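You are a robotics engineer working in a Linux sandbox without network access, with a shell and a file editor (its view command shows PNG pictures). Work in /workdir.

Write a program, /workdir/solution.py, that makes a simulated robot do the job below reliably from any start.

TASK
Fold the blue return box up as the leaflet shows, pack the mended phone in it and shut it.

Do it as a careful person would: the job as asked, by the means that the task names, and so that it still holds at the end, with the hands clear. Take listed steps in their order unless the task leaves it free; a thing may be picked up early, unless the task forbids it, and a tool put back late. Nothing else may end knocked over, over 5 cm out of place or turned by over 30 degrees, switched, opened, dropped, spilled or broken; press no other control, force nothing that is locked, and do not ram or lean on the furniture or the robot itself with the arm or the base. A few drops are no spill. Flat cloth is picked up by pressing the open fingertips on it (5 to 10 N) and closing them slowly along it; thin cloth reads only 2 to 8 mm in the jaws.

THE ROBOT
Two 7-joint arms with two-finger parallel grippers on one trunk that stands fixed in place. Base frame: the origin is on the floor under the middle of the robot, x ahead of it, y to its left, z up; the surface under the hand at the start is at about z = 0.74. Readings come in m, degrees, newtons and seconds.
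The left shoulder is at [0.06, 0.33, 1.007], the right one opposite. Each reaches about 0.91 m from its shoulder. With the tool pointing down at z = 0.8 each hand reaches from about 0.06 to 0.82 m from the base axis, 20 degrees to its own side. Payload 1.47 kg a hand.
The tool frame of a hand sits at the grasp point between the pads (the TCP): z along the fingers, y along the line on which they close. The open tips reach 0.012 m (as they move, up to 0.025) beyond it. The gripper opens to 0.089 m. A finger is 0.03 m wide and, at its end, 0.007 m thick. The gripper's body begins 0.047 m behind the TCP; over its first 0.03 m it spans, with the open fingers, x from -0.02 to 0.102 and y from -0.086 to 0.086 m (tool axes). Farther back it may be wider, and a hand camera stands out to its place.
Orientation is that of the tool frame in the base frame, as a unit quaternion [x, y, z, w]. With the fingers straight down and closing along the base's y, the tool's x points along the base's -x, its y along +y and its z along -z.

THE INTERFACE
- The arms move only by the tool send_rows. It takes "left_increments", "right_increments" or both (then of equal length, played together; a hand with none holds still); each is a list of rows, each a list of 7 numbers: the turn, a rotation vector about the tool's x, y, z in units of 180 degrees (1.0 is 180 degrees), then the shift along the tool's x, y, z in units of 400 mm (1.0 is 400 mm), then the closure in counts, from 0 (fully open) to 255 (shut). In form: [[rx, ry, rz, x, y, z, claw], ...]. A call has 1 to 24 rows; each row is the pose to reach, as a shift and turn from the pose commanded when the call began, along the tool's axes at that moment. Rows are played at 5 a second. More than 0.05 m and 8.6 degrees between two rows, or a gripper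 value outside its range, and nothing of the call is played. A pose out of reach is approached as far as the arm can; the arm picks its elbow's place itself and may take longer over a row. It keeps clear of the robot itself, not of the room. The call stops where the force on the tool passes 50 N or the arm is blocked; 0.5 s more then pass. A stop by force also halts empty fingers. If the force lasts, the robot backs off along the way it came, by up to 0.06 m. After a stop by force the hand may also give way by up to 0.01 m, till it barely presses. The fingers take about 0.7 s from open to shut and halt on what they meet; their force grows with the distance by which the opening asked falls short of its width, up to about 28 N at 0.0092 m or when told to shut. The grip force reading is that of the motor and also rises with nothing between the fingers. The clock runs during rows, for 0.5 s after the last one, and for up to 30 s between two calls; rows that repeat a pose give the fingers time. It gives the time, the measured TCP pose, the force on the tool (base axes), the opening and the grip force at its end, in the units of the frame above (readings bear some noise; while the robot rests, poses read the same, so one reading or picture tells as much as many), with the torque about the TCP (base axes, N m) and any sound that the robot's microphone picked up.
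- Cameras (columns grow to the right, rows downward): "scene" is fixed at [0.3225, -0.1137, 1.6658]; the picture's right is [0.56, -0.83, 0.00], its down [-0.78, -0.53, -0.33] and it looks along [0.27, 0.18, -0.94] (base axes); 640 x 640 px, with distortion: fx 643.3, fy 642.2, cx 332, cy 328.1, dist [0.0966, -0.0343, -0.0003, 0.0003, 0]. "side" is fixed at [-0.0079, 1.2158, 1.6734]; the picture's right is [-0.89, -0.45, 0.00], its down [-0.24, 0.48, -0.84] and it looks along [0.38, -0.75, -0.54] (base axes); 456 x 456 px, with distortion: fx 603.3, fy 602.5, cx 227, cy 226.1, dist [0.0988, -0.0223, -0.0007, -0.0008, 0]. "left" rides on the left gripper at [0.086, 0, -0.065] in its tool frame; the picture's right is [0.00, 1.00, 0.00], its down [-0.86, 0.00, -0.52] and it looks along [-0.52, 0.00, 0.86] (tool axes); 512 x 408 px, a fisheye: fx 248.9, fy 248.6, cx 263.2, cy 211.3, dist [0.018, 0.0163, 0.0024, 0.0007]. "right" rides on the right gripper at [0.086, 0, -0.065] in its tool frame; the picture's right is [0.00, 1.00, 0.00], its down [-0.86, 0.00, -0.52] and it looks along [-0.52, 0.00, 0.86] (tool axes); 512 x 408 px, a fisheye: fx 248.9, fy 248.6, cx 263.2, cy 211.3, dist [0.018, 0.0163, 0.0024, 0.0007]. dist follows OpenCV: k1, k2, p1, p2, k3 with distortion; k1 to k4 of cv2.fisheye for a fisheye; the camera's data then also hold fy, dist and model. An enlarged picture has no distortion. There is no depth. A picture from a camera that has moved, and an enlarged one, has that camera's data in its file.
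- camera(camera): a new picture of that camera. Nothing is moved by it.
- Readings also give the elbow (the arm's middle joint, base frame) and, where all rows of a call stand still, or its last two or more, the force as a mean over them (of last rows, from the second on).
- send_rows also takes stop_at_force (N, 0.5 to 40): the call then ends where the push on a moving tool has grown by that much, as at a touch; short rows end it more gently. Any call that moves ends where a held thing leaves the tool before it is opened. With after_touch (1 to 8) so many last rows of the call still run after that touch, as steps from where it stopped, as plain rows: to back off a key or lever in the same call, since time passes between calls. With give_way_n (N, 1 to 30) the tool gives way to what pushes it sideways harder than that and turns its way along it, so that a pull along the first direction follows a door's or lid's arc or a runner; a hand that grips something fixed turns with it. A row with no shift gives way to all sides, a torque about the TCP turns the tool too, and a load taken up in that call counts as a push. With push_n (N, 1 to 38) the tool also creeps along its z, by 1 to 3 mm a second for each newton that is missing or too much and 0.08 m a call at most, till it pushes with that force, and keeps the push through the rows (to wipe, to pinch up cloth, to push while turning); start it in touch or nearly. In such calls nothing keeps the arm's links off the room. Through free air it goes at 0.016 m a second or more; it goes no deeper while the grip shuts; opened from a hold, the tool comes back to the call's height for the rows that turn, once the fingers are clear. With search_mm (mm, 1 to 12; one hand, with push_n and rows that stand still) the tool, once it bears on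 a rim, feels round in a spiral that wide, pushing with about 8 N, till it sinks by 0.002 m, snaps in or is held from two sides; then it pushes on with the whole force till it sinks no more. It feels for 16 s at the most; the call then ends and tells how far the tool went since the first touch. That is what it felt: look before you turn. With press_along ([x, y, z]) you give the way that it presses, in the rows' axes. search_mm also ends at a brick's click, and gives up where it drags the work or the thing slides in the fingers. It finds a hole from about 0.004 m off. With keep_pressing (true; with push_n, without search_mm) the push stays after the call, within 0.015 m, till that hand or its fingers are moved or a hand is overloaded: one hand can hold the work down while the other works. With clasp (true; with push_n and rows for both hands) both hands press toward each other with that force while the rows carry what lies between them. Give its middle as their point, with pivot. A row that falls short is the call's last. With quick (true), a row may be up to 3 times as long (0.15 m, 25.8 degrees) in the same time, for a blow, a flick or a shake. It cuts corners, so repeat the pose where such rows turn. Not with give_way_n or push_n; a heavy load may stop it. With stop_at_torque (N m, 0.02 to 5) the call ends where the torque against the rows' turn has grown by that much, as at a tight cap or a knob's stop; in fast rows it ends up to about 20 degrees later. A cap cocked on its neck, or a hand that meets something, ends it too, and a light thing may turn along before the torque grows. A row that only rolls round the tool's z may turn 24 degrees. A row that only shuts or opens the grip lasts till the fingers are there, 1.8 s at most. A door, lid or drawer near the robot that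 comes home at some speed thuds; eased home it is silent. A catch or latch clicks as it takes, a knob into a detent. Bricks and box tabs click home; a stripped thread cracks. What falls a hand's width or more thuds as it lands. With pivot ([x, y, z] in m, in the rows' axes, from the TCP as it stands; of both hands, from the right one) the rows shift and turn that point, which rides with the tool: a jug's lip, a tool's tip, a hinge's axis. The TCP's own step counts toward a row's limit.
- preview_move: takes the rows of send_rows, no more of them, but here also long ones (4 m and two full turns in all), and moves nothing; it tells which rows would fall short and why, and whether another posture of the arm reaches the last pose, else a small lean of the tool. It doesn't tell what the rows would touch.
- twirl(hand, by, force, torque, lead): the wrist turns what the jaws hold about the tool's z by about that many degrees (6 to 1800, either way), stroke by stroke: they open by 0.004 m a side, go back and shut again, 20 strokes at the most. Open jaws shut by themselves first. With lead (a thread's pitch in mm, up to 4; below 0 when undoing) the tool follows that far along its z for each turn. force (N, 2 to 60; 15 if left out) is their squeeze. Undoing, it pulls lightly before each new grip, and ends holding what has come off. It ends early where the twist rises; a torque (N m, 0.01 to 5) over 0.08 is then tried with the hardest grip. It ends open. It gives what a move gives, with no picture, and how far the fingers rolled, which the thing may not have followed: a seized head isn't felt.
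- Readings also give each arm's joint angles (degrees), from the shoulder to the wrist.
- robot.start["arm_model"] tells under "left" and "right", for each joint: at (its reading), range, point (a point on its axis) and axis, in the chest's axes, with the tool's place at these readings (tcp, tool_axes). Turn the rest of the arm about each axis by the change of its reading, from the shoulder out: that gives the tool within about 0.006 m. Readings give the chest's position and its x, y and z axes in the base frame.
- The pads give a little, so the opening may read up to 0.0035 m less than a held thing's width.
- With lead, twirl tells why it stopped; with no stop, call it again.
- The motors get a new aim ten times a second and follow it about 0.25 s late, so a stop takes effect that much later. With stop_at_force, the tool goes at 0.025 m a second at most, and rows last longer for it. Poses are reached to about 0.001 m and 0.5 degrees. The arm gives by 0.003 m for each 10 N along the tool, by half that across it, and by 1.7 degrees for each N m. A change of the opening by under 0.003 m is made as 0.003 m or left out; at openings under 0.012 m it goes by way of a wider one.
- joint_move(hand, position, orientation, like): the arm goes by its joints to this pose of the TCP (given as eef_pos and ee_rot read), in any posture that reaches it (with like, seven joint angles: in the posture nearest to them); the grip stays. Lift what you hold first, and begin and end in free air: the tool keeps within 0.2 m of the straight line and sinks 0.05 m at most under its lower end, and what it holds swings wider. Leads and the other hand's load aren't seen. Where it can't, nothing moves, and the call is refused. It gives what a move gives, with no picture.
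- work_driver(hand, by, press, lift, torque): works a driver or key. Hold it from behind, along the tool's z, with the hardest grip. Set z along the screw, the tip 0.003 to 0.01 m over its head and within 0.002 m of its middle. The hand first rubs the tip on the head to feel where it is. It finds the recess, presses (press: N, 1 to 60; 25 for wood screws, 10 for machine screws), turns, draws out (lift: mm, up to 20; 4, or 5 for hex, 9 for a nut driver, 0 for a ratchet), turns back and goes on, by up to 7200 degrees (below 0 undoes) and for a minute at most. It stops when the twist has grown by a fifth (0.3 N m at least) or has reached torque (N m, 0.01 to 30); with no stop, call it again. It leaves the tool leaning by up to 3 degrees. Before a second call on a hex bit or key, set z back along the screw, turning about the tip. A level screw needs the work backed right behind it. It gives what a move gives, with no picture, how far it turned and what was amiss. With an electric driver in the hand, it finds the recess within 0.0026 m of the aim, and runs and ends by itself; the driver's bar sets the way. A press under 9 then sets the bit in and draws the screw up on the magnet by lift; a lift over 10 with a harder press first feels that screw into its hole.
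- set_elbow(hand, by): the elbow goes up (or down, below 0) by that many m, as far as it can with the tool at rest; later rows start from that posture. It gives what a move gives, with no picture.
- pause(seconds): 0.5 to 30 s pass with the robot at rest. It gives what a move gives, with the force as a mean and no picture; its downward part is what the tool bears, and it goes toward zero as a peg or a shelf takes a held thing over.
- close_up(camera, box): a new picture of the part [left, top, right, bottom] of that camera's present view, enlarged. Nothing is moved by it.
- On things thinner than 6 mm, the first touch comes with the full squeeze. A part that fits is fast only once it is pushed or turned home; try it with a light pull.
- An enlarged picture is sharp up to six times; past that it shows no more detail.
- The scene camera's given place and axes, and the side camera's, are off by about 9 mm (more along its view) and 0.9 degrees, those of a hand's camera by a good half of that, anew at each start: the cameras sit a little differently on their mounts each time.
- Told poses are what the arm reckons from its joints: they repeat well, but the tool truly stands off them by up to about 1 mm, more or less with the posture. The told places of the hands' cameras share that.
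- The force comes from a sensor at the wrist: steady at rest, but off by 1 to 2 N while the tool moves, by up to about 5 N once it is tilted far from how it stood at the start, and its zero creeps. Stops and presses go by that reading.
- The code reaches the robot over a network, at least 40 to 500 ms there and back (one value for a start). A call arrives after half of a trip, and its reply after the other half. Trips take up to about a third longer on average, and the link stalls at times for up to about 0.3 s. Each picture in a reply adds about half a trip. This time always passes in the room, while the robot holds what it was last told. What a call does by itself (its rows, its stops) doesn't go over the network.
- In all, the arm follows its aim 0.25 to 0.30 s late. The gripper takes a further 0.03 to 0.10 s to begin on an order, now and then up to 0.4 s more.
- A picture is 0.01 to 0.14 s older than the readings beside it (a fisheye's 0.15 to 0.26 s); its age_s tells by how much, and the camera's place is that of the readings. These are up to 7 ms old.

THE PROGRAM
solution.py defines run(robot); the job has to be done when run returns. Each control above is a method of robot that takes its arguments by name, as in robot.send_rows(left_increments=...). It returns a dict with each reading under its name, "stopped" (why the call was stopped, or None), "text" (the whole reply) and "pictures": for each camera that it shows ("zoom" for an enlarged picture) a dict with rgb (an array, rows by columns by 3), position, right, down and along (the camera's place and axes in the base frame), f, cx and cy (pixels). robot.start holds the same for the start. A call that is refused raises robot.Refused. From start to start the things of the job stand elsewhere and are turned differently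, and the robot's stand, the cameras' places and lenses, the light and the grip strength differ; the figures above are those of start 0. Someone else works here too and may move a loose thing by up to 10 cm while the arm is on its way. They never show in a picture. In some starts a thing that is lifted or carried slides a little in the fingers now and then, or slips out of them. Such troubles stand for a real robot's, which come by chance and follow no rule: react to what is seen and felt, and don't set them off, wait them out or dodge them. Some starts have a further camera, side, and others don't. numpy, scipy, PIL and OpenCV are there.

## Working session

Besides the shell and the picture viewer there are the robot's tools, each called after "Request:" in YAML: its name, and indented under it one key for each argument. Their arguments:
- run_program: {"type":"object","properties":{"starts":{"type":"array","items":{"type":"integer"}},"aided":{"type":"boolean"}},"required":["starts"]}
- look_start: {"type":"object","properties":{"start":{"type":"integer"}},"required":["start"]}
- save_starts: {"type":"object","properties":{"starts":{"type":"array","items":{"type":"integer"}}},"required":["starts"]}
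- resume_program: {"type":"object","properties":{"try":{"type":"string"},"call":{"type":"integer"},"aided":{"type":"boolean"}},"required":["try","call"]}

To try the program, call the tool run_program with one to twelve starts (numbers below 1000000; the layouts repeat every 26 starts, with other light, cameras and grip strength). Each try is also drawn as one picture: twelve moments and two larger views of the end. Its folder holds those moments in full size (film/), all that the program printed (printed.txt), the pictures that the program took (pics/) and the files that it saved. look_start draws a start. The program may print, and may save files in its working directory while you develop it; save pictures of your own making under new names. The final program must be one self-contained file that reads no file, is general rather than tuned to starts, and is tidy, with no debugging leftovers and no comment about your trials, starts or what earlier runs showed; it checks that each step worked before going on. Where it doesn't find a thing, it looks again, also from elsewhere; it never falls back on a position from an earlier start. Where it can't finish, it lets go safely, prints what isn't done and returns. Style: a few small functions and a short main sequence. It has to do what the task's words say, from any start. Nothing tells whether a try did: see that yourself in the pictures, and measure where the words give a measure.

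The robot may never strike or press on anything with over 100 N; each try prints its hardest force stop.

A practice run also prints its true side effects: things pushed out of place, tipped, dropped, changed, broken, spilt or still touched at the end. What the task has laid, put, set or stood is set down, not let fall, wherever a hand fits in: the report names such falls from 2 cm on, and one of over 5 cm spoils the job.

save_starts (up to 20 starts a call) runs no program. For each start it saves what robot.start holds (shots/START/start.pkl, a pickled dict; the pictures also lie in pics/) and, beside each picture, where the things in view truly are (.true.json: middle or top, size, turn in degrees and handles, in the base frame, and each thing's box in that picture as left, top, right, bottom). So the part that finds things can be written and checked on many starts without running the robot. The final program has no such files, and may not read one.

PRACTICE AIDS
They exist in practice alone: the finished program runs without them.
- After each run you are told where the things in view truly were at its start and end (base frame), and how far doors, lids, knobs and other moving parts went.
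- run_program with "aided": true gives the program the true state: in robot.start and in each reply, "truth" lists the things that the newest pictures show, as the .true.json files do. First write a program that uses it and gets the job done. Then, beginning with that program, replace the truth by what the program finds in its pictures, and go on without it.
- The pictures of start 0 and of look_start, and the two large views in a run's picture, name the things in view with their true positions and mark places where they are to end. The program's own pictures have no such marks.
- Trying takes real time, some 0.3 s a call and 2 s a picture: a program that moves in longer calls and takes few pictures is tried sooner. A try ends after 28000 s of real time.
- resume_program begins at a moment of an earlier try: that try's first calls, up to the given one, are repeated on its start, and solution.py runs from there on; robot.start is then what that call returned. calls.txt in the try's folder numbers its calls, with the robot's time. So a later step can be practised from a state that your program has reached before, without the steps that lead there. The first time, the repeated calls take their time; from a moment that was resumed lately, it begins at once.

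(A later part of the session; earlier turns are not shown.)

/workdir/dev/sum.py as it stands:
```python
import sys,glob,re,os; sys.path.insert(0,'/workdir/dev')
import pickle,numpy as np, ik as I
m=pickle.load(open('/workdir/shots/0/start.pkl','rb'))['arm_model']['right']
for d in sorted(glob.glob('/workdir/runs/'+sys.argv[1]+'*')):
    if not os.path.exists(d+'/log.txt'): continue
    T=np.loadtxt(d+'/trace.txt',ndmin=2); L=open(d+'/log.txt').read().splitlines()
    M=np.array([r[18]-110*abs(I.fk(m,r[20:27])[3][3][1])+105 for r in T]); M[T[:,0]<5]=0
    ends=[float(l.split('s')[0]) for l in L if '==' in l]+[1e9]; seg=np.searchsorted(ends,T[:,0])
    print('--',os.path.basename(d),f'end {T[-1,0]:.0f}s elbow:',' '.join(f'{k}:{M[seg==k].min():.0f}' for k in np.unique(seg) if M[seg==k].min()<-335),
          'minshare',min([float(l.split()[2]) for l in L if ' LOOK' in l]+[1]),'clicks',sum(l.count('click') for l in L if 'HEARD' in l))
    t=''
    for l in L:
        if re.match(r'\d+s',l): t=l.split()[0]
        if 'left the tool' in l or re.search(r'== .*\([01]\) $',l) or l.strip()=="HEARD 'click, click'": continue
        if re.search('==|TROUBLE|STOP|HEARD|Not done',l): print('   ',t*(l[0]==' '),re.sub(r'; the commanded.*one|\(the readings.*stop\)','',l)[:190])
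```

```bash
cd /workdir && python3 dev/sum.py 099 | cut -c1-170; cat runs/099_start1036/log.txt | cut -c1-150 | head -20
```

```text
-- 099_start1015 end 832s elbow: 4:-337 5:-337 6:-346 7:-346 11:-338 12:-349 13:-337 minshare 0.46 clicks 4
     59s == CALIB11 [575,25,-54]  | err (0.6,0.8,0.1)  lay [611.   51.3]
    78s   STOP stopped in row 7 (right hand): the held thing left the too
     80s TROUBLE the phone slipped out of the fingers [574,24,-54] 
     112s == moving the phone out of the way (2) 
    429s   STOP stopped in row 7 (right hand): the held thing left the too
    786s   STOP stopped in row 3 (right hand): the held thing left the too
    786s   STOP stopped in row 3 (right hand): the held thing left the too
    786s   STOP stopped in row 2 (right hand): the held thing left the too
-- 099_start1019 end 874s elbow: 1:-344 6:-340 7:-340 8:-339 minshare 0.49 clicks 4
     64s == CALIB11 [392,-19,-40]  | err (0.1,-1.0,-0.3)  lay [421.3  15.3]
    448s   STOP stopped in row 7 (right hand): the held thing left the too
    830s   STOP stopped in row 7 (right hand): the held thing left the too
-- 099_start1036 end 753s elbow: 6:-344 7:-344 11:-339 12:-339 minshare 0.41 clicks 4
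     55s == CALIB11 [566,124,18]  | err (1.8,1.2,0.2)  lay [551.8 167. ]
    709s   STOP stopped in row 7 (right hand): the held thing left the too
55s == CALIB11 [566,124,18]  | err (1.8,1.2,0.2)  lay [551.8 167. ]
57s PHONE11 [ 776.3 -122.6] 89 | err [ 3.3 -2.6] -0
60s PHONE12 [ 776.3 -122.6] 89 | err [ 3.3 -2.6] -0
65s PHONE13 [ 774.2 -123.2] -90 | err [ 1.2 -3.2] 1
73s phone 50.8 s=0.6 z=21.1 w=51 F=(0.1,0.0,-0.5) [564,123,18] 
78s set down s=-0.1 z=13.0 w=51 F=(0.0,-0.2,-0.9) [564,123,18] 
85s PHONE14 [ 525.2 -296.5] 0 | err [ 1.2 -1.5] 0
85s == moving the phone out of the way (1) 
86s LOOK15 0.75 [566,124,18]  | err (2.4,1.2,0.2) 
89s LOOK16 0.75 [566,124,18]  | err (2.4,1.3,0.2) 
93s LOOK17 0.62 [566,124,18]  | err (1.6,0.6,0.2) 
104s stroke -0 [ -64.2 -140.4    0. ] F=7.0 4.1 [529,24,20] 
107s LOOK18 0.67 [530,24,20]  | err (1.5,-0.1,-0.3) 
110s LOOK19 0.64 [529,24,20]  | err (1.4,-0.2,-0.3) 
119s stroke -32 [-18.7 -19.5   0. ] F=4.9 4.1 [508,8,4] 
122s LOOK20 0.64 [508,7,4]  | err (0.3,-0.2,0.4) 
128s LOOK21 0.75 [509,7,4]  | err (0.9,0.0,0.4) 
128s == sliding the blank into place (1) 
135s hold s=81.2 z=2.8 w=0 F=(0.4,-2.4,20.3) [508,7,4] 
140s table -1.0 s=112.3 z=0.6 w=46 F=(0.8,-1.9,4.0) [508,7,4] 
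```

```bash
cd /workdir; ls; ls src dev; wc -l src/*; cat mk.sh
```

```text
__pycache__
dev
final_v1.py
mk.sh
pics
runs
shots
solution.py
src
src_v1
src_v2
src_v3
src_v4
start0
dev:
all0.png
all1.png
all2.png
blk.py
cam.py
d1.py
d2.py
e1.py
e2.py
e3.py
e4.py
e5.py
e6.py
ed.py
elbow.py
film.py
final.py
geo.py
h1.py
ik.py
ik2.py
ik3.py
l1.py
l2.py
l3.py
lib.py
lint.py
mock.py
mont.py
mosaic.npy
o1.py
o2.py
ortho.png
p1.py
pv.py
pv2.py
pv3.py
pv4.py
pv5.py
rep0.py
rep1.py
rep2.py
room.py
sheet.py
sum.py
sum.sh
tags.py
v.png
w1.py
w10.py
w2.py
w3.py
w4.py
w5.py
w6.py
w7.py
w8.py
w9.py
wall.py
x1.py
x2.py
x3.py

src:
a_rig.py
b_blank.py
b_eyes.py
c_place.py
d_fold.py
e_sides.py
f_pack.py
y_main.py
z_dev.py
  250 src/a_rig.py
  106 src/b_blank.py
  265 src/b_eyes.py
   92 src/c_place.py
  150 src/d_fold.py
  113 src/e_sides.py
  136 src/f_pack.py
   57 src/y_main.py
   69 src/z_dev.py
 1238 total
#!/bin/sh
cd /workdir; cat src/[a-y]_*.py src/z_dev.py "$@" > solution.py; python3 -m py_compile solution.py
```

```bash
cd /workdir; cat src/a_rig.py src/b_blank.py
```

```text
import re
from contextlib import suppress

import cv2
import numpy as np
from scipy.spatial.transform import Rotation

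TABLE = 740.0                      # all lengths are in mm, all angles in degrees
UP = np.array([0.0, 0.0, 1.0])
SIDE = {'left': 1, 'right': -1}
OTHER = {'left': 'right', 'right': 'left'}
WIDE = 88.8
MIDDLE = np.array([0.0, 45.0, 0.0])      # of the flat blank, in the box's frame


class Trouble(Exception):
    """A move or a step did not work."""


def sin(a):
    return np.sin(np.radians(a))


def cos(a):
    return np.cos(np.radians(a))


def wrap(a, period=360):
    return (a + period / 2) % period - period / 2


def turn(axis, angle):
    return Rotation.from_rotvec(np.asarray(axis, float) * np.radians(angle)).as_matrix()


def pointing_down(heading):
    """Tool axes with the fingers down and the hand camera toward this heading."""
    return turn(UP, heading) @ np.diag([1.0, -1.0, -1.0])


def reach(width):
    """How far the fingertips stand beyond the TCP at this opening."""
    return np.interp(width, [0, 10, 20, 40, 60, 75, WIDE], [24.6, 25.1, 25.2, 24.1, 20.9, 16.8, 12.1])


def tips_at(point, axes, width):
    """The pose (TCP, axes, opening) with the middle of the fingertips at this point."""
    return np.asarray(point, float) - axes[:, 2] * reach(width), axes, width


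class Rig:
    """The two arms, driven by absolute poses."""

    def __init__(self, robot):
        self.robot, self.aim, self.clicks = robot, {}, 0
        self.note(robot.start)
        for hand in SIDE:
            self.aim[hand] = (*self.pose(hand), self.width(hand) * (self.width(hand) > 2))

    def note(self, reply):
        self.read = reply
        self.clicks += str(reply.get('heard')).count('click')
        return reply

    def pose(self, hand):
        return 1000 * np.array(self.read[hand + '_eef_pos']), Rotation.from_quat(self.read[hand + '_ee_rot']).as_matrix()

    def width(self, hand):
        return 1000 * self.read[hand + '_gripper_width']

    def force(self, hand):
        return np.array(self.read[hand + '_ft_force'])

    def tips(self, hand):
        point, axes = self.pose(hand)
        return point + axes[:, 2] * reach(self.width(hand))

    def settle(self, hand):
        self.aim[hand] = (*self.pose(hand), self.aim[hand][2])

    def bear(self, hand):
        """Reckon the commanded place of a hand under load from the measured one and the arm's give."""
        self.aim[hand] = (self.pose(hand)[0] - self.force(hand) * [0.6, 0.6, 0.4], *self.aim[hand][1:])

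    def steps(self, hand, way, step, swing, gape):
        out, (p0, r0, w0) = [], self.aim[hand]
        for p, r, w in way:
            spin = Rotation.from_matrix(r0.T @ r).as_rotvec()
            n = int(max(np.linalg.norm(p - p0) / step, np.degrees(np.linalg.norm(spin)) / swing, abs(w - w0) / gape)) + 1
            out += [(p0 + (p - p0) * k, r0 @ Rotation.from_rotvec(spin * k).as_matrix(), w0 + (w - w0) * k)
                    for k in np.arange(1, n + 1) / n]
            p0, r0, w0 = p, r, w
        return out

    def rows(self, hand, poses):
        p0, r0, _ = self.aim[hand]
        return [[*(Rotation.from_matrix(r0.T @ r).as_rotvec() / np.pi).tolist(), *(r0.T @ (p - p0) / 400).tolist(),
                 float(np.clip(255 * (1 - w / WIDE), 0, 255))] for p, r, w in poses]

    def move(self, ways, step=35, swing=8, gape=25, along=-UP, laden=False, **options):
        """Run each hand through its poses; gives the reason if the move ended early, and raises if it ran into something.

        Card that snaps away from the pads is reported as lost; that stops only a laden move."""
        while True:
            runs = {hand: self.steps(hand, way, step, swing, gape) for hand, way in ways.items()}
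            count = done = min(max(map(len, runs.values())), 24)
            part = {hand: (run + run[-1:] * count)[:count] for hand, run in runs.items()}
            if 'push_n' in options:
                options['press_along'] = (self.aim[next(iter(ways))][1].T @ along).tolist()
            stop = self.note(self.robot.send_rows(**{h + '_increments': self.rows(h, p) for h, p in part.items()}, **options))['stopped']
            for hand in part:
                self.aim[hand] = part[hand][-1]
            if stop and 'left the tool' in stop and not laden:
                done, stop = int(re.search(r'row (\d+)', stop).group(1)), None
            for hand in part:
                if self.read['stopped']:
                    self.aim[hand] = (*self.pose(hand), part[hand][done - 1][2])
                elif 'push_n' in options:
                    self.aim[hand] = (self.pose(hand)[0], *part[hand][-1][1:])
            if stop and re.search('blocked|its limit', stop):
                raise Trouble('an arm ran into something')
            if stop or not self.read['stopped'] and all(len(run) <= done for run in runs.values()):
                return stop
            ways = {hand: run[done:] or run[-1:] for hand, run in runs.items()}

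    def go(self, hand, *way, **options):
        return self.move({hand: way}, **options)

    def shifted(self, hand, by, width=None):
        point, axes, opening = self.aim[hand]
        return point + by, axes, opening if width is None else width

    def rest(self, hand):
        """Stand still in free air for a steady reading."""
        self.go(hand, *[self.aim[hand]] * 2)
        self.settle(hand)

    def rise(self, hands, by):
        """Lift the hands off whatever they press on."""
        ways = {hand: [self.shifted(hand, UP * by)] for hand in hands}
        for _ in range(2):
            self.move(ways, step=20)
            for hand in hands:
                self.settle(hand)

    def heading(self, hand):
        """Where the hand camera points, counted along the wrist's free range."""
        axes = self.aim[hand][1]
        upright = Rotation.align_vectors([-UP], [axes[:, 2]])[0].apply(axes[:, 0])
        middle = -20 * SIDE[hand]
        return middle + wrap(np.degrees(np.arctan2(upright[1], upright[0])) - middle)

    def swing(self, hand, point, heading, width):
        """Poses that take the fingertips to a point while the wrist turns to a heading."""
        start, begin = self.aim[hand][0], self.heading(hand)
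        goal = tips_at(point, pointing_down(heading), width)[0]
        n = int(abs(heading - begin) / 45) + 1
        return [(start + (goal - start) * k, pointing_down(begin + (heading - begin) * k), width)
                for k in np.arange(1, n + 1) / n]


class Box:
    """The box's frame: the middle of its floor on the table, x along its length, y toward the lid."""

    def __init__(self, x, y, yaw, state=()):
        self.centre, self.yaw, self.axes = np.array([x, y, TABLE]), yaw, turn(UP, yaw)
        self.state, self.angles = state, dict(zip(STATE, state))

    def height(self, point):
        """How far this point of the flat blank is off the table."""
        return CARD.place(self.state, [point])[0, 2] - TABLE

    def at(self, points):
        return self.centre + np.asarray(points, float) @ self.axes.T

    def local(self, points):
        return (np.asarray(points, float) - self.centre) @ self.axes


class Lane:
    """One hand's view of a box that lies about square to the robot.

    s runs from the box's middle out to the hand's own side, v away from the robot and z up."""

    def __init__(self, box, hand, v=0, skew=None):
        self.box, self.hand, self.v = box, hand, v
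        self.skew = wrap(box.yaw, 90) if skew is None else skew
        self.ahead = turn(UP, self.skew)[:, 0]
        self.out = SIDE[hand] * turn(UP, self.skew)[:, 1]

    def pose(self, s, z, lean=0, width=0, pad=0, v=None, pitch=0):
        """Fingertips at (s, z), the tool leaning outward; pad +1 or -1 puts the outer or inner pad there."""
        axes = turn(np.cross(UP, self.ahead), pitch) @ turn(np.cross(UP, self.out), lean) @ pointing_down(self.skew)
        across = -axes[:, 1] * SIDE[self.hand]
        point = self.box.centre + self.out * s + self.ahead * (self.v if v is None else v) + UP * z
        return tips_at(point - across * pad * width / 2, axes, width)

    def crosswise(self, s, z, lean, width, v):
        """Like pose, with the jaws closing along v and the hand camera inward."""
        axes = turn(np.cross(UP, self.out), lean) @ pointing_down(self.skew - 90 * SIDE[self.hand])
        return tips_at(self.box.centre + self.out * s + self.ahead * v + UP * z, axes, width)

    def tilted(self, pose, angle, about=(-56.4, 49.8)):
        """A pose swung toward the robot about a hinge that runs along s through (v, z)."""
        hinge, axes = self.box.centre + self.ahead * about[0] + UP * about[1], turn(np.cross(self.ahead, UP), angle)
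        return hinge + axes @ (pose[0] - hinge), axes @ pose[1], pose[2]

    def where(self, rig, pad=0):
        """(s, z) of the fingertips as measured."""
        point = rig.tips(self.hand) - rig.pose(self.hand)[1][:, 1] * SIDE[self.hand] * pad * rig.width(self.hand) / 2
        return (point - self.box.centre) @ self.out, point[2] - TABLE


def resting_place(hand):
    return np.array([450, 230 * SIDE[hand], TABLE + 230])


def park(rig, shoulder, depth=500):
    """Set both arms' postures at their resting places.

    The right shoulder is turned so that the elbow keeps off the room's wall in the work to come at this depth."""
    shoulder = float(shoulder + 0.13 * (depth - 500))
    for hand, like in (('left', [-26, -18, 36, 127, 11, 68, 5]), ('right', [shoulder, -14, 13.5 - 0.9 * shoulder, 127, 2, 67, 14])):
        point, axes, _ = tips_at(resting_place(hand), pointing_down(0), 0)
        rig.note(rig.robot.joint_move(hand=hand, position=(point / 1000).tolist(), like=like,
                                      orientation=Rotation.from_matrix(axes).as_quat().tolist()))
        rig.settle(hand)


def at_work(rig):
    return [hand for hand in SIDE if np.linalg.norm(rig.tips(hand) - resting_place(hand)) > 20]


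def withdraw(rig):
    """Let go, back off and bring both hands to their resting places."""
    hands = at_work(rig)
    for hand in hands:
        with suppress(Trouble):
            gripping = rig.width(hand) > rig.aim[hand][2] + 1.5
            if gripping:
                rig.go(hand, rig.shifted(hand, 0, 62), gape=10)
            if rig.tips(hand)[2] < TABLE + 200:
                rig.go(hand, rig.shifted(hand, -(100 if gripping else 50) * rig.aim[hand][1][:, 2]), step=25)
                rig.settle(hand)
    if hands:
        with suppress(Trouble):
            rig.move({hand: rig.swing(hand, [*rig.tips(hand)[:2], TABLE + 230], rig.heading(hand), rig.aim[hand][2]) for hand in hands})
            rig.move({hand: rig.swing(hand, resting_place(hand), 0, 0) for hand in hands})
    for hand in hands:
        rig.settle(hand)


def cut_blank():
    """The panels of the flat blank by name: parent, direction and distance of the hinge, and outline."""
    def both(half):
        return half + [(-x, y) for x, y in half[::-1]]

    panels = {
        'floor': (None, None, 0, both([(99.8, -57.9), (99.8, 57.9)])),
        'front wall': ('floor', (0, -1), 56.4, both([(4, -94.5), (9, -98.5), (11, -105), (96.5, -105), (96.5, -55)])),
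        'back wall': ('floor', (0, 1), 56.4, both([(96.5, 55), (96.5, 106.2)])),
        'lid': ('back wall', (0, 1), 104.7, both([(89, 103.5), (89, 217)])),
        'tuck flap': ('lid', (0, 1), 214.3, both([(83.7, 213), (83.7, 239), (79.5, 249.5), (71.5, 256.5), (62, 259.3)]))}
    ear = [(95, 60), (145, 60), (149, 64), (149, 87.5), (124, 101.7), (95, 103.3)]
    for side, sign in (('left', -1), ('right', 1)):
        for name, parent, hinge, outline in (
                ('front ear', 'front wall', 95, [(x, -y) for x, y in ear]),
                ('back ear', 'back wall', 95, ear),
                ('outer wall', 'floor', 98.3, [(97, -58.4), (148.2, -58.4), (148.2, 58.4), (97, 58.4)]),
                ('wall top', side + ' outer wall', 146.2, [(144.9, -54.5), (154.7, -54.5), (154.7, 54.5), (144.9, 54.5)]),
                ('inner wall', side + ' wall top', 153.2, [(152, -54.4), (201.7, -51.7), (201.7, 51.7), (152, 54.4)]),
                ('lid wing', 'lid', 87, [(86, 107.2), (99, 111.7), (113, 126.6), (127.6, 155.5), (127.6, 196.4), (86, 210.6)])):
            panels[f'{side} {name}'] = (parent, (sign, 0), hinge, [(sign * x, y) for x, y in outline])
    return panels


PANELS = cut_blank()
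NAMES = list(PANELS)
STATE = ['x', 'y', 'z', 'yaw', 'tilt', 'roll'] + NAMES[1:]


class Card:
    """The blank as a jointed model; its state gives the floor's place and the angle of each other panel's hinge."""

    def __init__(self):
        self.masks = np.zeros((len(NAMES), 600, 600), np.uint8)
        self.turned_by = np.zeros((len(NAMES), len(NAMES) + 2), bool)
        self.turned_by[:, :3] = True
        borders = []
        for k, (parent, _, _, outline) in enumerate(PANELS.values()):
            outline = np.array(outline, np.float32)
            cv2.fillPoly(self.masks[k], [np.int32((outline + 300) * 16)], 1, shift=4)
            if parent:
                self.turned_by[k] = self.turned_by[NAMES.index(parent)]
                self.turned_by[k, k + 2] = True
            for a, b in zip(outline, np.roll(outline, -1, axis=0)):
                length = np.linalg.norm(b - a)
                outward = np.array([b[1] - a[1], a[0] - b[0]]) / length * np.sign(cv2.contourArea(outline, True))
                borders += [(k, *(a + (b - a) * s / length), *outward) for s in np.arange(length % 5 / 2 + 2.5, length - 2, 5)]
        borders = np.array(borders)
        self.owner, self.border, self.outward = borders[:, 0].astype(int), borders[:, 1:3], borders[:, 3:]
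        self.cut = ~self.covers((self.border + 1.5 * self.outward)[None]).any(0)
        grid = np.mgrid[-300:300:8, -300:300:8].reshape(2, -1).T
        self.inside = grid[self.covers(grid[None]).any(0)]

    def covers(self, points):
        """For each panel, whether it covers these points of the flat blank."""
        index = np.clip(np.rint(points + 300), 0, 599).astype(int)
        return self.masks[np.arange(len(NAMES))[:, None], index[..., 1], index[..., 0]] > 0

    def fold(self, state):
        """Each panel's axes and origin, and each joint's axis and pivot."""
        origin, level = state[:3] + 1.5 * UP, turn(UP, state[3])
        back, axes = origin + 56.4 * level[:, 1], level @ turn([-1, 0, 0], state[4]) @ turn([0, 1, 0], state[5])
        frames, joints = [(axes, back - 56.4 * axes[:, 1])], [(UP, origin), (-level[:, 0], back), (axes[:, 1], back)]
        for (parent, way, distance, _), angle in zip(list(PANELS.values())[1:], state[6:]):
            axes, origin = frames[NAMES.index(parent)]
            axis, pivot = axes @ [way[1], -way[0], 0], origin + axes[:, :2] @ way * distance
            swing = turn(axis, angle)
            frames.append((swing @ axes, pivot + swing @ (origin - pivot)))
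            joints.append((axis, pivot))
        return [np.array(column) for column in (*zip(*frames), *zip(*joints))]

    def place(self, state, points):
        """Where points of the flat blank are in this state."""
        axes, origins, _, _ = self.fold(state)
        points = np.asarray(points, float)
        owner = self.covers(points[None]).argmax(0)
        return np.einsum('nij,nj->ni', axes[owner, :, :2], points) + origins[owner]

    def contour(self, view, axes, origins):
        """The border points at which this view should show blue ending: points, outward normals, owners, mm a pixel."""
        eyes = np.einsum('pji,pj->pi', axes, view.eye - origins)
        faces = 1.5 * np.sign(eyes[:, 2])
        own = axes[self.owner]
        points = np.einsum('nij,nj->ni', own, np.c_[self.border, faces[self.owner]]) + origins[self.owner]
        outward = np.einsum('nij,nj->ni', own[:, :, :2], self.outward)
        rays = points - view.eye
        normals = np.cross(rays, np.cross(outward, own[:, :, 2]))
        normals *= (np.sign((normals * outward).sum(1)) / np.linalg.norm(normals, axis=1))[:, None]
        scale = np.linalg.norm(rays, axis=1) / view.lens['f']

        def depths(pixels):
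            ways = (rays + pixels * scale[:, None] * normals) @ axes
            far = (faces - eyes[:, 2])[:, None] / ways[..., 2]
            hit = self.covers(eyes[:, None, :2] + far[..., None] * ways[..., :2])
            return np.where(hit & (far > 0), far, np.inf)

        inner, outer = depths(-3), depths(3).min(0)
        brown = self.cut & ((outward * rays).sum(1) < 0) & (np.abs((own[:, :, 2] * normals).sum(1)) > 0.8 * scale)
        bare = inner[self.owner, np.arange(len(points))] < inner.min(0) + 0.002
        keep = bare & (np.isinf(outer) | brown & (outer > 1.02)) & view.sees(points)
        return points[keep], normals[keep], self.owner[keep], scale[keep]


CARD = Card()
```

```bash
cd /workdir; cat src/c_place.py src/d_fold.py
```

```text
def stroke(rig, eyes, box, by, shift):
    """Press two fingertips on the flat blank and turn and slide it about its middle."""
    middle, arms = box.at(MIDDLE), {}
    ring = 24 * np.array([[cos(a), sin(a)] for a in range(0, 360, 45)])
    for hand in SIDE:
        outward = SIDE[hand] * turn(UP, -by / 2)[:, 1]
        arms[hand] = next(r * outward for r in range(125, 0, -5)
                          if CARD.covers((box.local(middle + r * outward)[:2] + ring)[None]).any(0).sum() == len(ring) or r <= 80)

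    def pose(hand, angle, slide, z=3):
        return tips_at(middle + slide + turn(UP, angle) @ arms[hand] + UP * z, pointing_down(angle - by / 2), 0)

    rig.move({hand: [pose(hand, 0, 0, 45)] for hand in SIDE})
    if np.linalg.norm(eyes.box().at(MIDDLE) - middle) > 8:
        return
    rig.move({hand: [pose(hand, 0, 0, 12), pose(hand, 0, 0, 4)] for hand in SIDE})
    with suppress(Trouble):
        rig.move({hand: [pose(hand, 0, 0)] * 4 + [pose(hand, a, 0) for a in np.linspace(0, by, 7)[1:]] + [pose(hand, by, shift)] * 2
                  for hand in SIDE}, step=5, push_n=5, stop_at_force=35)
    log(rig, f'stroke {by:.0f} {shift} F={rig.force("left")[2]:.1f} {rig.force("right")[2]:.1f}', None, 'x')
    rig.rise(SIDE, 45)


def is_square(box, depth):
    return abs(box.yaw) < 5 and np.linalg.norm(box.at(MIDDLE) - [depth, 50, TABLE]) < 18


def square_up(rig, eyes, depth):
    """Bring the flat blank in front of the robot with its lid to the left."""
    park(rig, 4, depth)
    for _ in range(10):
        box = eyes.box()
        if is_square(box, depth):
            return
        shift = np.array([depth, 50, TABLE]) - box.at(MIDDLE)
        stroke(rig, eyes, box, np.clip(-1.6 * box.yaw, -60, 60) * (np.linalg.norm(shift) < 45), 1.2 * shift)


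def phone_pose(point, heading, z, width):
    """Fingertips at this height across the phone; far out the tool leans so that the arm reaches."""
    away = (point - [60, -330, 0]) * [1, 1, 0]
    distance = np.linalg.norm(away)
    axes = turn(np.cross(away / distance, UP), np.clip((distance - 700) / 6, 0, 15)) @ pointing_down(heading)
    span = max(width, 50)
    return tips_at([point[0], point[1], TABLE + z + abs(axes[2, 1]) * span / 2], axes, span)[:2] + (width,)


def take_phone(rig, eyes):
    """Grip the phone across its middle and lift it just off the table."""
    seen = eyes.phone()
    for _ in range(4):
        point, heading = seen[0], 10 + wrap(seen[1] - 10, 180)
        rig.go('right', rig.shifted('right', UP * max(TABLE + 110 - rig.tips('right')[2], 0)),
               phone_pose(point, heading, 110, 84), phone_pose(point, heading, 60, 84))
        seen = eyes.phone()
        if np.linalg.norm(seen[0] - point) < 10 and abs(wrap(seen[1] - heading, 180)) < 10:
            break
    else:
        raise Trouble('the phone does not lie still')
    point, heading = seen[0], heading + wrap(seen[1] - heading, 180)
    rig.go('right', phone_pose(point, heading, 26, 84))
    if rig.go('right', phone_pose(point, heading, 5, 84), stop_at_force=5) and rig.tips('right')[2] > TABLE + 13:
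        raise Trouble('the fingers do not get down beside the phone')
    rig.go('right', phone_pose(point, heading, 5, 56), *[phone_pose(point, heading, 5, 30)] * 2, gape=10)
    rig.go('right', phone_pose(point, heading, 17, 30), step=8, laden=True)
    log(rig, f'phone {rig.width("right"):.1f}', Lane(Box(*point[:2], 0), 'right'), 'x')
    if not 44 < rig.width('right') < 54:
        raise Trouble('the phone is not in the fingers')


def set_phone(rig, way, floor):
    """Carry the phone through these (point, heading, height) and set it down on a floor of this height."""
    point, heading, _ = way[-1]
    lost = rig.go('right', *[phone_pose(*stop, 30) for stop in way], phone_pose(point, heading, floor + 17, 30), step=25, laden=True)
    if lost or rig.width('right') < 44:
        raise Trouble('the phone slipped out of the fingers')
    rig.go('right', phone_pose(point, heading, floor + 2, 30), stop_at_force=2.5)
    log(rig, 'set down', Lane(Box(*point[:2], 0), 'right'), 'x')


def is_clear(phone):
    point, heading = phone
    return point[1] + 59 * abs(sin(heading)) + 25 * abs(cos(heading)) < -240


def clear_phone(rig, eyes, depth):
    """Lay the phone to the right of the room that the blank needs."""
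    park(rig, 6)
    take_phone(rig, eyes)
    set_phone(rig, [(np.array([depth + 20, -295, TABLE]), 0, 17)], 0)


def hold(rig, lane, s, force, lean, above):
    """Keep the card pressed on the table with shut fingertips."""
    hand = lane.hand
    rig.go(hand, lane.pose(s, 75, lean), lane.pose(s, above, lean))
    toward = np.array([60, 330 * SIDE[hand], 0]) - rig.tips(hand) * [1, 1, 0]
    if above > 9:
        rig.go(hand, *[rig.aim[hand]] * 8, push_n=force / 2)
    rig.go(hand, *[rig.aim[hand]] * 9, push_n=force, keep_pressing=True, along=0.4 * toward / np.linalg.norm(toward) - UP)
    log(rig, 'hold', lane, K)


def raise_edge(rig, lane, edge, force, path):
    """Catch a flat panel's edge with one finger pad and swing it up, so that it stays a little raised.

    The path gives how far inward and upward the pad goes, and the tool's lean."""
    hand = lane.hand

    def pad(s, z, lean=6):
        return lane.pose(s, z, lean, 45, 1)

    rig.go(hand, pad(edge + 8, 80), pad(edge + 8, 7), step=25)
    rig.rest(hand)
    zero, z = rig.force(hand), -1
    for _ in range(6):
        rig.go(hand, *[pad(edge + 8, z)] * 3, step=4)
        excess = (rig.force(hand) - zero)[2] - 3
        log(rig, f'table {z:.1f}', lane, K, 1)
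        if abs(excess) < 1.5:
            break
        z += excess / 2
    s = edge - force / 2
    for _ in range(6):
        rig.go(hand, *[pad(s, z)] * 3, step=3)
        felt = rig.force(hand) - zero
        missing = force + 0.3 * felt[2] - felt @ lane.out
        log(rig, f'edge {s:.1f}', lane, K, 1)
        if missing < 1:
            break
        s -= min(missing * 0.7, 3.5)
    z = lane.where(rig, 1)[1]
    rig.go(hand, *[pad(s - inward, z + up, lean) for inward, up, lean in path], step=7)
    log(rig, 'lifted', lane, K, 1)
    s, z = lane.where(rig, 1)
    rig.go(hand, pad(s + 20, z + 12, 30), lane.pose(edge + 25, max(z + 12, 50), 35), step=15)


def slip_under(rig, lane, edge, depth, lean):
    """Put the shut fingertips under a raised edge."""
    rig.go(lane.hand, lane.pose(edge + 25, 55, lean), lane.pose(edge + 20, 18, lean), step=20)
    rig.settle(lane.hand)
    rig.go(lane.hand, lane.pose(edge + 18, 6, lean), step=10)
    log(rig, 'rest', lane, K)
    rig.go(lane.hand, lane.pose(edge - depth, 6, lean), step=8)


def behind(lane, hinge, radius, angle, lean, base=1.5):
    """The pose in which the shut fingertips bear on the outside of a panel that stands at this angle."""
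    return lane.pose(hinge + radius * cos(angle) + 1.5 * sin(angle) + 6.5 * cos(lean),
                     base + radius * sin(angle) - 1.5 * cos(angle) - 6.5 * sin(lean), lean)


def crease(rig, lane, angle, lean, radius):
    """Push an upright long wall over to this angle, let the fold set, and back away."""
    hand, goal = lane.hand, behind(lane, 56.4, radius, angle, lean)
    rig.go(hand, behind(lane, 56.4, radius, 85, lean), step=12)
    rig.go(hand, *[behind(lane, 56.4, radius, a, lean) for a in np.linspace(85, angle, 20)], goal, step=10)
    for _ in range(4):
        log(rig, 'over', lane, K)
        lag = goal[0] - rig.pose(hand)[0]
        if np.linalg.norm(lag) < 1.2:
            break
        rig.go(hand, *[rig.shifted(hand, lag)] * 2, step=4)
    rig.note(rig.robot.pause(seconds=12))
    log(rig, 'held', lane, K)
    rig.go(hand, *[behind(lane, 56.4, radius, a, lean) for a in (125, 105, 90)], lane.pose(112, 35, lean), step=12)


def raise_front(rig, eyes):
    """Prise the front edge off the table, then overbend the front wall so that it stands by itself."""
    box = eyes.box()
    left, right = Lane(box, 'left', -32), Lane(box, 'right', -32)
    park(rig, 10, box.centre[0])
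    if box.angles['front wall'] < 35:
        hold(rig, left, 82, 18, 15, 9)
        raise_edge(rig, right, 104.5, 6, ((3, 28, 10), (10.5, 55, 15), (23, 80, 19), (35, 96, 23), (48, 110, 26)))
        eyes.expect({'tilt': 11, 'back wall': 11})
        box = eyes.box()
        left, right = Lane(box, 'left', -32), Lane(box, 'right', -32)
        if box.height((40, -104)) < 15:
            raise Trouble('the front edge slipped off the finger')
        slip_under(rig, right, 104.5, 10, 35)
        rig.rise(['left'], 45)
        hold(rig, left, -8, 15, 35, 25)
    else:
        hold(rig, left, -8, 15, 35, 25)
        slip_under(rig, right, 104.5, 0, 35)
    rig.go('right', *[behind(right, 56.4, 36, a, 35) for a in (35, 50, 65, 80)], step=10)
    eyes.expect({'front wall': 70}, {'tilt': 4})
    crease(rig, Lane(eyes.box(), 'right', -32), 150, 35, 36)
    eyes.expect({'front wall': 88, 'left front ear': -18, 'right front ear': -18}, {'tilt': 13})


def raise_back(rig, eyes):
    """Swing the lid up and overbend the back wall so that it stands by itself."""
    box = eyes.box()
    left, right = Lane(box, 'left', -15), Lane(box, 'right', -15)
    park(rig, -6, box.centre[0])
    rig.move({'left': [left.pose(290, 120, 35)], 'right': [right.pose(120, 100, 30), right.pose(15, 100, 15)]})
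    hold(rig, right, 16, 13, 15, 25)
    eyes.expect({'tilt': 0})
    box = eyes.box()
    left = Lane(box, 'left', -15)
    if box.angles['back wall'] < 45:
        slip_under(rig, left, 260, 14, 45)
        angles = 8, 15, 22, 30, 40, 50, 60, 70, 80, 88
        rig.go('left', *[behind(left, 56.4, np.interp(a, [60, 88], [186, 165]), a, 50) for a in angles], step=25)
        log(rig, 'lid up', left, K)
        eyes.expect({'back wall': 80, 'lid': 9})
        left = Lane(eyes.box(), 'left', -15)
    else:
        rig.go('left', left.pose(230, 45, 48), left.pose(112, 30, 48), behind(left, 56.4, 49, 55, 48), step=20)
    crease(rig, left, 138, 48, 49)
    rig.go('left', left.pose(230, 45, 48), step=25)
    eyes.expect({'back wall': 77}, {'lid': -21})


def swivel(rig, eyes, box, goal):
    """Slide and turn the box to the goal by the wall that the right hand holds."""
    by, (point, axes, _) = wrap(goal.yaw - box.yaw), rig.aim['right']
    rig.go('right', *[(box.centre + k * (goal.centre - box.centre) + turn(UP, k * by) @ (point - box.centre), turn(UP, k * by) @ axes, 0)
                      for k in np.linspace(0, 1, 13)[1:]], step=25)
    eyes.expect({'x': goal.centre[0], 'y': goal.centre[1], 'yaw': box.angles['yaw'] + by})


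def is_at(box, goal):
    return abs(wrap(box.yaw - goal.yaw)) < 6 and np.linalg.norm(box.centre - goal.centre) < 22


def turn_by_front(rig, eyes, goal):
    """Take the upright front wall from above and turn the box by it."""
    box = eyes.box()
    grip, axes = box.at((-60, -58, 18)), pointing_down(box.yaw)
    park(rig, 2, box.centre[0])
    rig.go('right', *rig.swing('right', grip + 75 * UP, box.yaw, 45))
    rig.go('right', tips_at(grip, axes, 45), step=20)
    rig.go('right', tips_at(grip, axes, 0), gape=12)
    log(rig, f'pinched {rig.width("right"):.1f}', None, K)
    swivel(rig, eyes, box, goal)
```

```bash
cd /workdir; cat src/e_sides.py src/y_main.py src/z_dev.py
```

```text
def fold_ear(rig, lane, end):
    """Sweep an ear in well past square; end is +1 for the front wall's ear and -1 for the back wall's."""
    def pose(s, inward, z=17):
        return lane.pose(s, z, 50, v=end * (56.4 - inward))

    back = -66 if end > 0 else -48
    rig.go(lane.hand, pose(165, back, 65), pose(150, back, 25), pose(123, back), step=25)
    rig.go(lane.hand, *[pose(*p) for p in ((123, -5), (120, 10), (113, 25), (101, 36), (85, 38), (76, 37), (70, 36))], step=10)
    log(rig, 'ear', lane, K)
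    rig.note(rig.robot.pause(seconds=5))
    way_out = (76, 37, 15), (85, 38, 13), (101, 36, 11), (113, 32, 10), (130, 30, 12), (160, 30, 65)
    rig.go(lane.hand, *[pose(*p) for p in way_out], step=12)
    log(rig, 'off', lane, K)


def roll_wall(rig, lane, curled):
    """Stand the outer wall up, roll the inner wall over the ears and pinch it home.

    The inner fingertip first bears close to the fold, so that both of its creases bend."""
    hand = lane.hand

    def tip(*points):
        return [lane.pose(s, z, lean, width, -1) for s, z, lean, width in points]

    rig.go(hand, lane.pose(225, 100, 35), lane.pose(225, 30, 35), lane.pose(210, 18, 35), step=25)
    way = (((135, 9), (124, 26), (108, 38), (103, 46), (98, 58)) if curled else
           ((187, 9), (178, 22), (156, 39), (130, 55), (113, 61), (98, 62)))
    rig.go(hand, *[lane.pose(s, z, 35) for s, z in way], step=12)
    log(rig, 'rising', lane, K, -1)
    rig.go(hand, *[rig.aim[hand]] * 10, push_n=20, along=rig.aim[hand][1][:, 2], keep_pressing=True)
    log(rig, 'peak', lane, K, -1)
    s, z = lane.where(rig)
    rig.go(hand, *tip((s, z, 20, 0), *[(s - 2, z - 2, 5, 0)] * 5), swing=4, push_n=20, along=rig.aim[hand][1][:, 2])
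    log(rig, 'corner', lane, K, -1)
    rig.bear(hand)
    rig.go(hand, *tip((86, 49, 0, 0), (83, 50, -8, 8), (80, 51, -8, 32), (77, 50, -6, 52), (62, 42, 0, 57)), step=4, gape=5)
    log(rig, 'astride', lane, K, -1)
    rig.bear(hand)
    rig.go(hand, *tip((58, 33, 0, 53), (60, 22, 0, 44)), step=5)
    log(rig, 'half', lane, K, -1)
    rig.go(hand, *tip((65, 14, 0, 39), (69, 9, 0, 35)), step=5)
    log(rig, 'rolled', lane, K, -1)
    rig.go(hand, *tip((77, 8, 0, 28), (83, 8, 0, 21), (89, 10, 0, 12)), step=4, gape=4)
    log(rig, 'closing', lane, K)
    rig.go(hand, *[lane.pose(95, 11)] * 3, step=3)
    log(rig, 'closed', lane, K)
    rig.go(hand, lane.pose(95, 11, 0, 36), gape=6)
    rig.go(hand, lane.pose(95, 70, 0, 36), step=20)
    log(rig, 'free', lane, K)


def press_top(rig, lane):
    rig.go(lane.hand, lane.pose(91, 66), *[lane.pose(91, 42)] * 3, step=5)
    log(rig, 'pressed', lane, K)
    rig.go(lane.hand, lane.pose(95, 66))


def clamp_back(rig, lane):
    """Pinch the end of the back wall, which stands it upright, and press the box on the table."""
    hand = lane.hand
    rig.go(hand, *rig.swing(hand, lane.pose(200, 120, v=-58)[0], lane.skew - 90 * SIDE[hand], 50))
    rig.go(hand, lane.crosswise(170, 70, 58, 50, -58), lane.crosswise(82, 18, 58, 50, -58), step=20)
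    log(rig, 'astride', lane, K)
    rig.go(hand, lane.crosswise(82, 18, 58, 0, -56.4), gape=8)
    rig.go(hand, *[lane.crosswise(82, 15, 58, 0, -56.4)] * 3, step=3)
    log(rig, 'clamped', lane, K)


def hold_side(rig, lane):
    """Pinch a finished side wall and press it on the table."""
    rig.go(lane.hand, *rig.swing(lane.hand, lane.pose(95, 85)[0], lane.skew, 36))
    rig.go(lane.hand, lane.pose(95, 24, 0, 36), step=20)
    rig.go(lane.hand, lane.pose(95, 24), *[lane.pose(95, 20)] * 3, gape=10)
    log(rig, 'holds', lane, K)


def part(hand, name):
    """The name of the panel that lies on this hand's side while the lid is toward the robot."""
    return f'{OTHER[hand]} {name}'


def fold_side(rig, eyes, hand):
    """Fold the two ears on this hand's side in and lock the side wall over them, while the other hand holds the box."""
    box, ears = eyes.box(), {1: part(hand, 'front ear'), -1: part(hand, 'back ear')}
    outer, top, inner = (part(hand, name) for name in ('outer wall', 'wall top', 'inner wall'))
    park(rig, 22 if hand == 'right' else 6, box.centre[0])
    (clamp_back if hand == 'right' else hold_side)(rig, Lane(box, OTHER[hand]))
    eyes.expect({'back wall': 90})
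    rig.go(hand, *rig.swing(hand, Lane(box, hand).pose(190, 130)[0], Lane(box, hand).skew, 0))
    box = eyes.box()
    if box.angles[outer] < 30:
        for end, ear in ears.items():
            if box.angles[ear] < 65:
                fold_ear(rig, Lane(box, hand), end)
                eyes.expect({ear: 83})
        box = eyes.box()
        if min(box.angles[ear] for ear in ears.values()) < 65:
            raise Trouble('an ear does not stay in')
        if box.height((200 * SIDE[hand], 0)) < 22:
            path = (2, 10, 9), (6.5, 20, 13), (14, 30, 22), (25, 40, 32), (37, 50, 35), (49, 60, 35), (62, 70, 32)
            raise_edge(rig, Lane(box, hand), 201.5, 5, path)
            eyes.expect({outer: 10, top: 9, inner: 20})
            box = eyes.box()
        if box.height((200 * SIDE[hand], 0)) < 22:
            raise Trouble('the side wall slipped off the finger')
    lane, clicks = Lane(box, hand, -12), rig.clicks
    eyes.expect({outer: 90, top: 90, inner: 90}, {ear: 90 for ear in ears.values()})
    if box.angles[outer] < 83:
        roll_wall(rig, lane, box.angles[outer] > 30)
    if rig.clicks < clicks + 2:
        press_top(rig, lane)


def plan(rig, eyes):
    """The steps of the job in order: what each is for, how to tell that it is done, and how to do it."""
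    lay = eyes.lay[0]
    near, far = np.clip(500, lay - 83, lay - 53), np.clip(500, lay - 83, lay + 10)
    endways, lengthways = Box(far, 65, 90), Box(far, 0, 0)

    def folded(name, angle):
        return lambda: eyes.box().angles[name] > angle

    def locked(hand, clicks):
        return lambda: eyes.box().angles[part(hand, 'outer wall')] > 75 and rig.clicks >= clicks

    yield 'moving the phone out of the way', lambda: is_clear(eyes.phone()), clear_phone, near
    yield 'sliding the blank into place', lambda: is_square(eyes.box(), near), square_up, near
    yield 'raising the front wall', folded('front wall', 80), raise_front
    yield 'raising the back wall', folded('back wall', 68), raise_back
    yield 'turning the box', lambda: is_at(eyes.box(), endways), turn_by_front, endways
    for hand in ('right', 'left'):
        yield 'locking a side wall', locked(hand, rig.clicks + 2), fold_side, hand
    for hand in ('left', 'right'):
        yield 'folding a wing of the lid', folded(part(hand, 'lid wing'), 72), fold_wing, hand
    yield 'bending the flap', folded('tuck flap', 35), bend_flap
    yield 'turning the box back', lambda: is_at(eyes.box(), lengthways), turn_by_side, lengthways
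    yield 'packing the phone', lambda: is_packed(eyes.phone(), eyes.box()), pack_phone
    yield 'shutting the box', folded('lid', 86), shut_box


def see_to(rig, eyes, what, done, act, *arguments):
    """Do a step till it is seen to be done, with the hands drawn back after each try."""
    reason = 'it did not hold'
    for tries in range(5):
        try:
            if done():
                log(rig, f'== {what} ({tries})', None, K)
                return
            if tries < 4:
                act(rig, eyes, *arguments)
        except (Trouble, rig.robot.Refused) as trouble:
            log(rig, f'TROUBLE {trouble}', None, K)
            reason = trouble
        withdraw(rig)
    raise Trouble(f'{what} ({reason}) and all that comes after it')


def run(robot):
    rig = Rig(robot)
    eyes = Eyes(rig)
    try:
        eyes.calibrate()
        for step in plan(rig, eyes):
            see_to(rig, eyes, *step)
        print('The box is folded and shut, with the phone in it.')
    except (Trouble, robot.Refused) as trouble:
        withdraw(rig)
        print('Not done:', trouble)


# ---- dev helpers
np.set_printoptions(suppress=True, precision=1, linewidth=160)
TRUTH = {}; K = None
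import builtins, pickle, inspect
_log = open('log.txt', 'w', buffering=1)
def print(*a, **k):
    builtins.print(*a, **k, file=_log)
    if str(a[0]).startswith(('Not done', 'The box')): builtins.print(*a, **k)
_trace = open('trace.txt', 'w', buffering=1)
SHORT = STATE[:6] + [''.join(w[0] for w in n.split()) for n in NAMES[1:]]
_note = Rig.note
def _noted(self, reply):
    for t in reply.get('truth', []) or []:
        TRUTH[t['name'].replace('blue return box ', '')] = t
    if reply.get('stopped') and 'as much as was asked' not in reply['stopped']:
        print('  STOP', reply['stopped'][:130 if 'left the tool' not in reply['stopped'] else 58], *([reply['left_ft_force'], reply['right_ft_force']] if 'limit' in reply['stopped'] else []))
    _trace.write(' '.join(f'{x:.0f}' for x in [reply['time'], *[v for h in SIDE for v in (*(1000 * np.array(reply[h + '_eef_pos'])), *(1000 * np.array(reply[h + '_elbow'])), *reply[h + '_joint angles'])]]) + '\n')
    if reply.get('heard'): print('  HEARD', repr(reply['heard']))
    return _note(self, reply)
Rig.note = _noted
def truth_state(T):
    t = T['blue return box']; s = np.r_[1000 * np.array(t['centre'][:2]), TABLE, t['yaw'], t['tilt'], 0, [T[n]['now'] if n in T else 0 for n in NAMES[1:]]]
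    if t['tilt'] > 1 and 'back wall' in T: s[:2] = (np.array(T['back wall']['pivot']) * 1000 - turn(UP, t['yaw']) @ [0, 56.4, 0])[:2]
    return s
def brief(s): return f'[{s[0]:.0f},{s[1]:.0f},{wrap(s[3]):.0f}] ' + ' '.join(f'{n}={a:.0f}' for n, a in list(zip(SHORT, s))[4:] if abs(a) > 3)
def errs(s):
    if not TRUTH: return ''
    t = truth_state(TRUTH); e = s - t
    return f'| err ({e[0]:.1f},{e[1]:.1f},{wrap(e[3]):.1f}) ' + ' '.join(f'{n}={a:.0f}/{b:.0f}' for n, a, b in list(zip(SHORT, s, t))[4:] if abs(a - b) > 5)
def log(rig, tag, lane=None, keys=None, pad=0):
    s = f"{rig.read['time']:.0f}s {tag}"
    if lane:
        f = rig.force(lane.hand); a, z = lane.where(rig, pad)
        s += f" s={a:.1f} z={z:.1f} w={rig.width(lane.hand):.0f} F=({f @ lane.out:.1f},{f @ lane.ahead:.1f},{f[2]:.1f})"
    print(s, brief(truth_state(TRUTH)) if TRUTH and not tag.startswith('==') else '')
_look, _box, _phone, _calibrate, _count = Eyes.look, Eyes.box, Eyes.phone, Eyes.calibrate, [0]
def _looked(self, cameras=CAMERAS):
    self.views = views = _look(self, cameras)
    pics = {v.camera: dict(v.lens, rgb=cv2.imencode('.png', v.lens['rgb'])[1]) for v in views}
    pickle.dump(dict(tag='<'.join(f.function for f in inspect.stack(0)[1:5] if f.function[0] != '_'), pics=pics, truth=dict(TRUTH), time=self.rig.read['time'],
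                     state=self.state.copy(), changes=list(self.changes), mounts=dict(self.mounts), casts=self.casts, lay=self.lay), open(f'look{_count[0]:03d}.pkl', 'wb')); _count[0] += 1
    return views
def _boxed(self):
    n = _count[0]; b = _box(self)
    if _count[0] > n: print(f'{self.rig.read["time"]:.0f}s LOOK{n} {share(self.views, b.state):.2f}', brief(b.state), errs(b.state))
    return b
def _phoned(self):
    p = _phone(self); t = TRUTH.get('mended phone')
    print(f'{self.rig.read["time"]:.0f}s PHONE{_count[0] - 1}', p[0][:2], f'{wrap(p[1], 180):.0f}', *(['| err', p[0][:2] - 1000 * np.array(t['centre'][:2]), f'{wrap(p[1] - t["yaw"] - 90, 180):.0f}'] if t else []))
    return p
def _calibrated(self):
    _calibrate(self); print(f'{self.rig.read["time"]:.0f}s == CALIB{_count[0]}', brief(self.state), errs(self.state), 'lay', self.lay[:2])
Eyes.look, Eyes.box, Eyes.phone, Eyes.calibrate = _looked, _boxed, _phoned, _calibrated


def resumed(robot, look, first, last=99, aims=None, then=None):
    """Go on from a moment of an earlier try; look is a pickled look from before that moment."""
    d = pickle.load(open(look, 'rb')); rig = Rig(robot); robot.start.setdefault('pictures', {}).update({c: dict(p, rgb=cv2.imdecode(p['rgb'], 1)) for c, p in pickle.load(open(look, 'rb'))['pics'].items()}); eyes = Eyes(rig)
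    eyes.state, eyes.changes, eyes.mounts, eyes.lay = d['state'], d['changes'], d['mounts'], d['lay']
    eyes.casts = d.get('casts', eyes.casts)
    for h, w in (aims or {}).items(): rig.aim[h] = (*rig.pose(h), w)
    try:
        if then: then(rig, eyes)
        for i, step in enumerate(plan(rig, eyes)):
            if first <= i <= last: see_to(rig, eyes, *step)
    except Trouble as t:
        withdraw(rig); print('Not done:', t)
```

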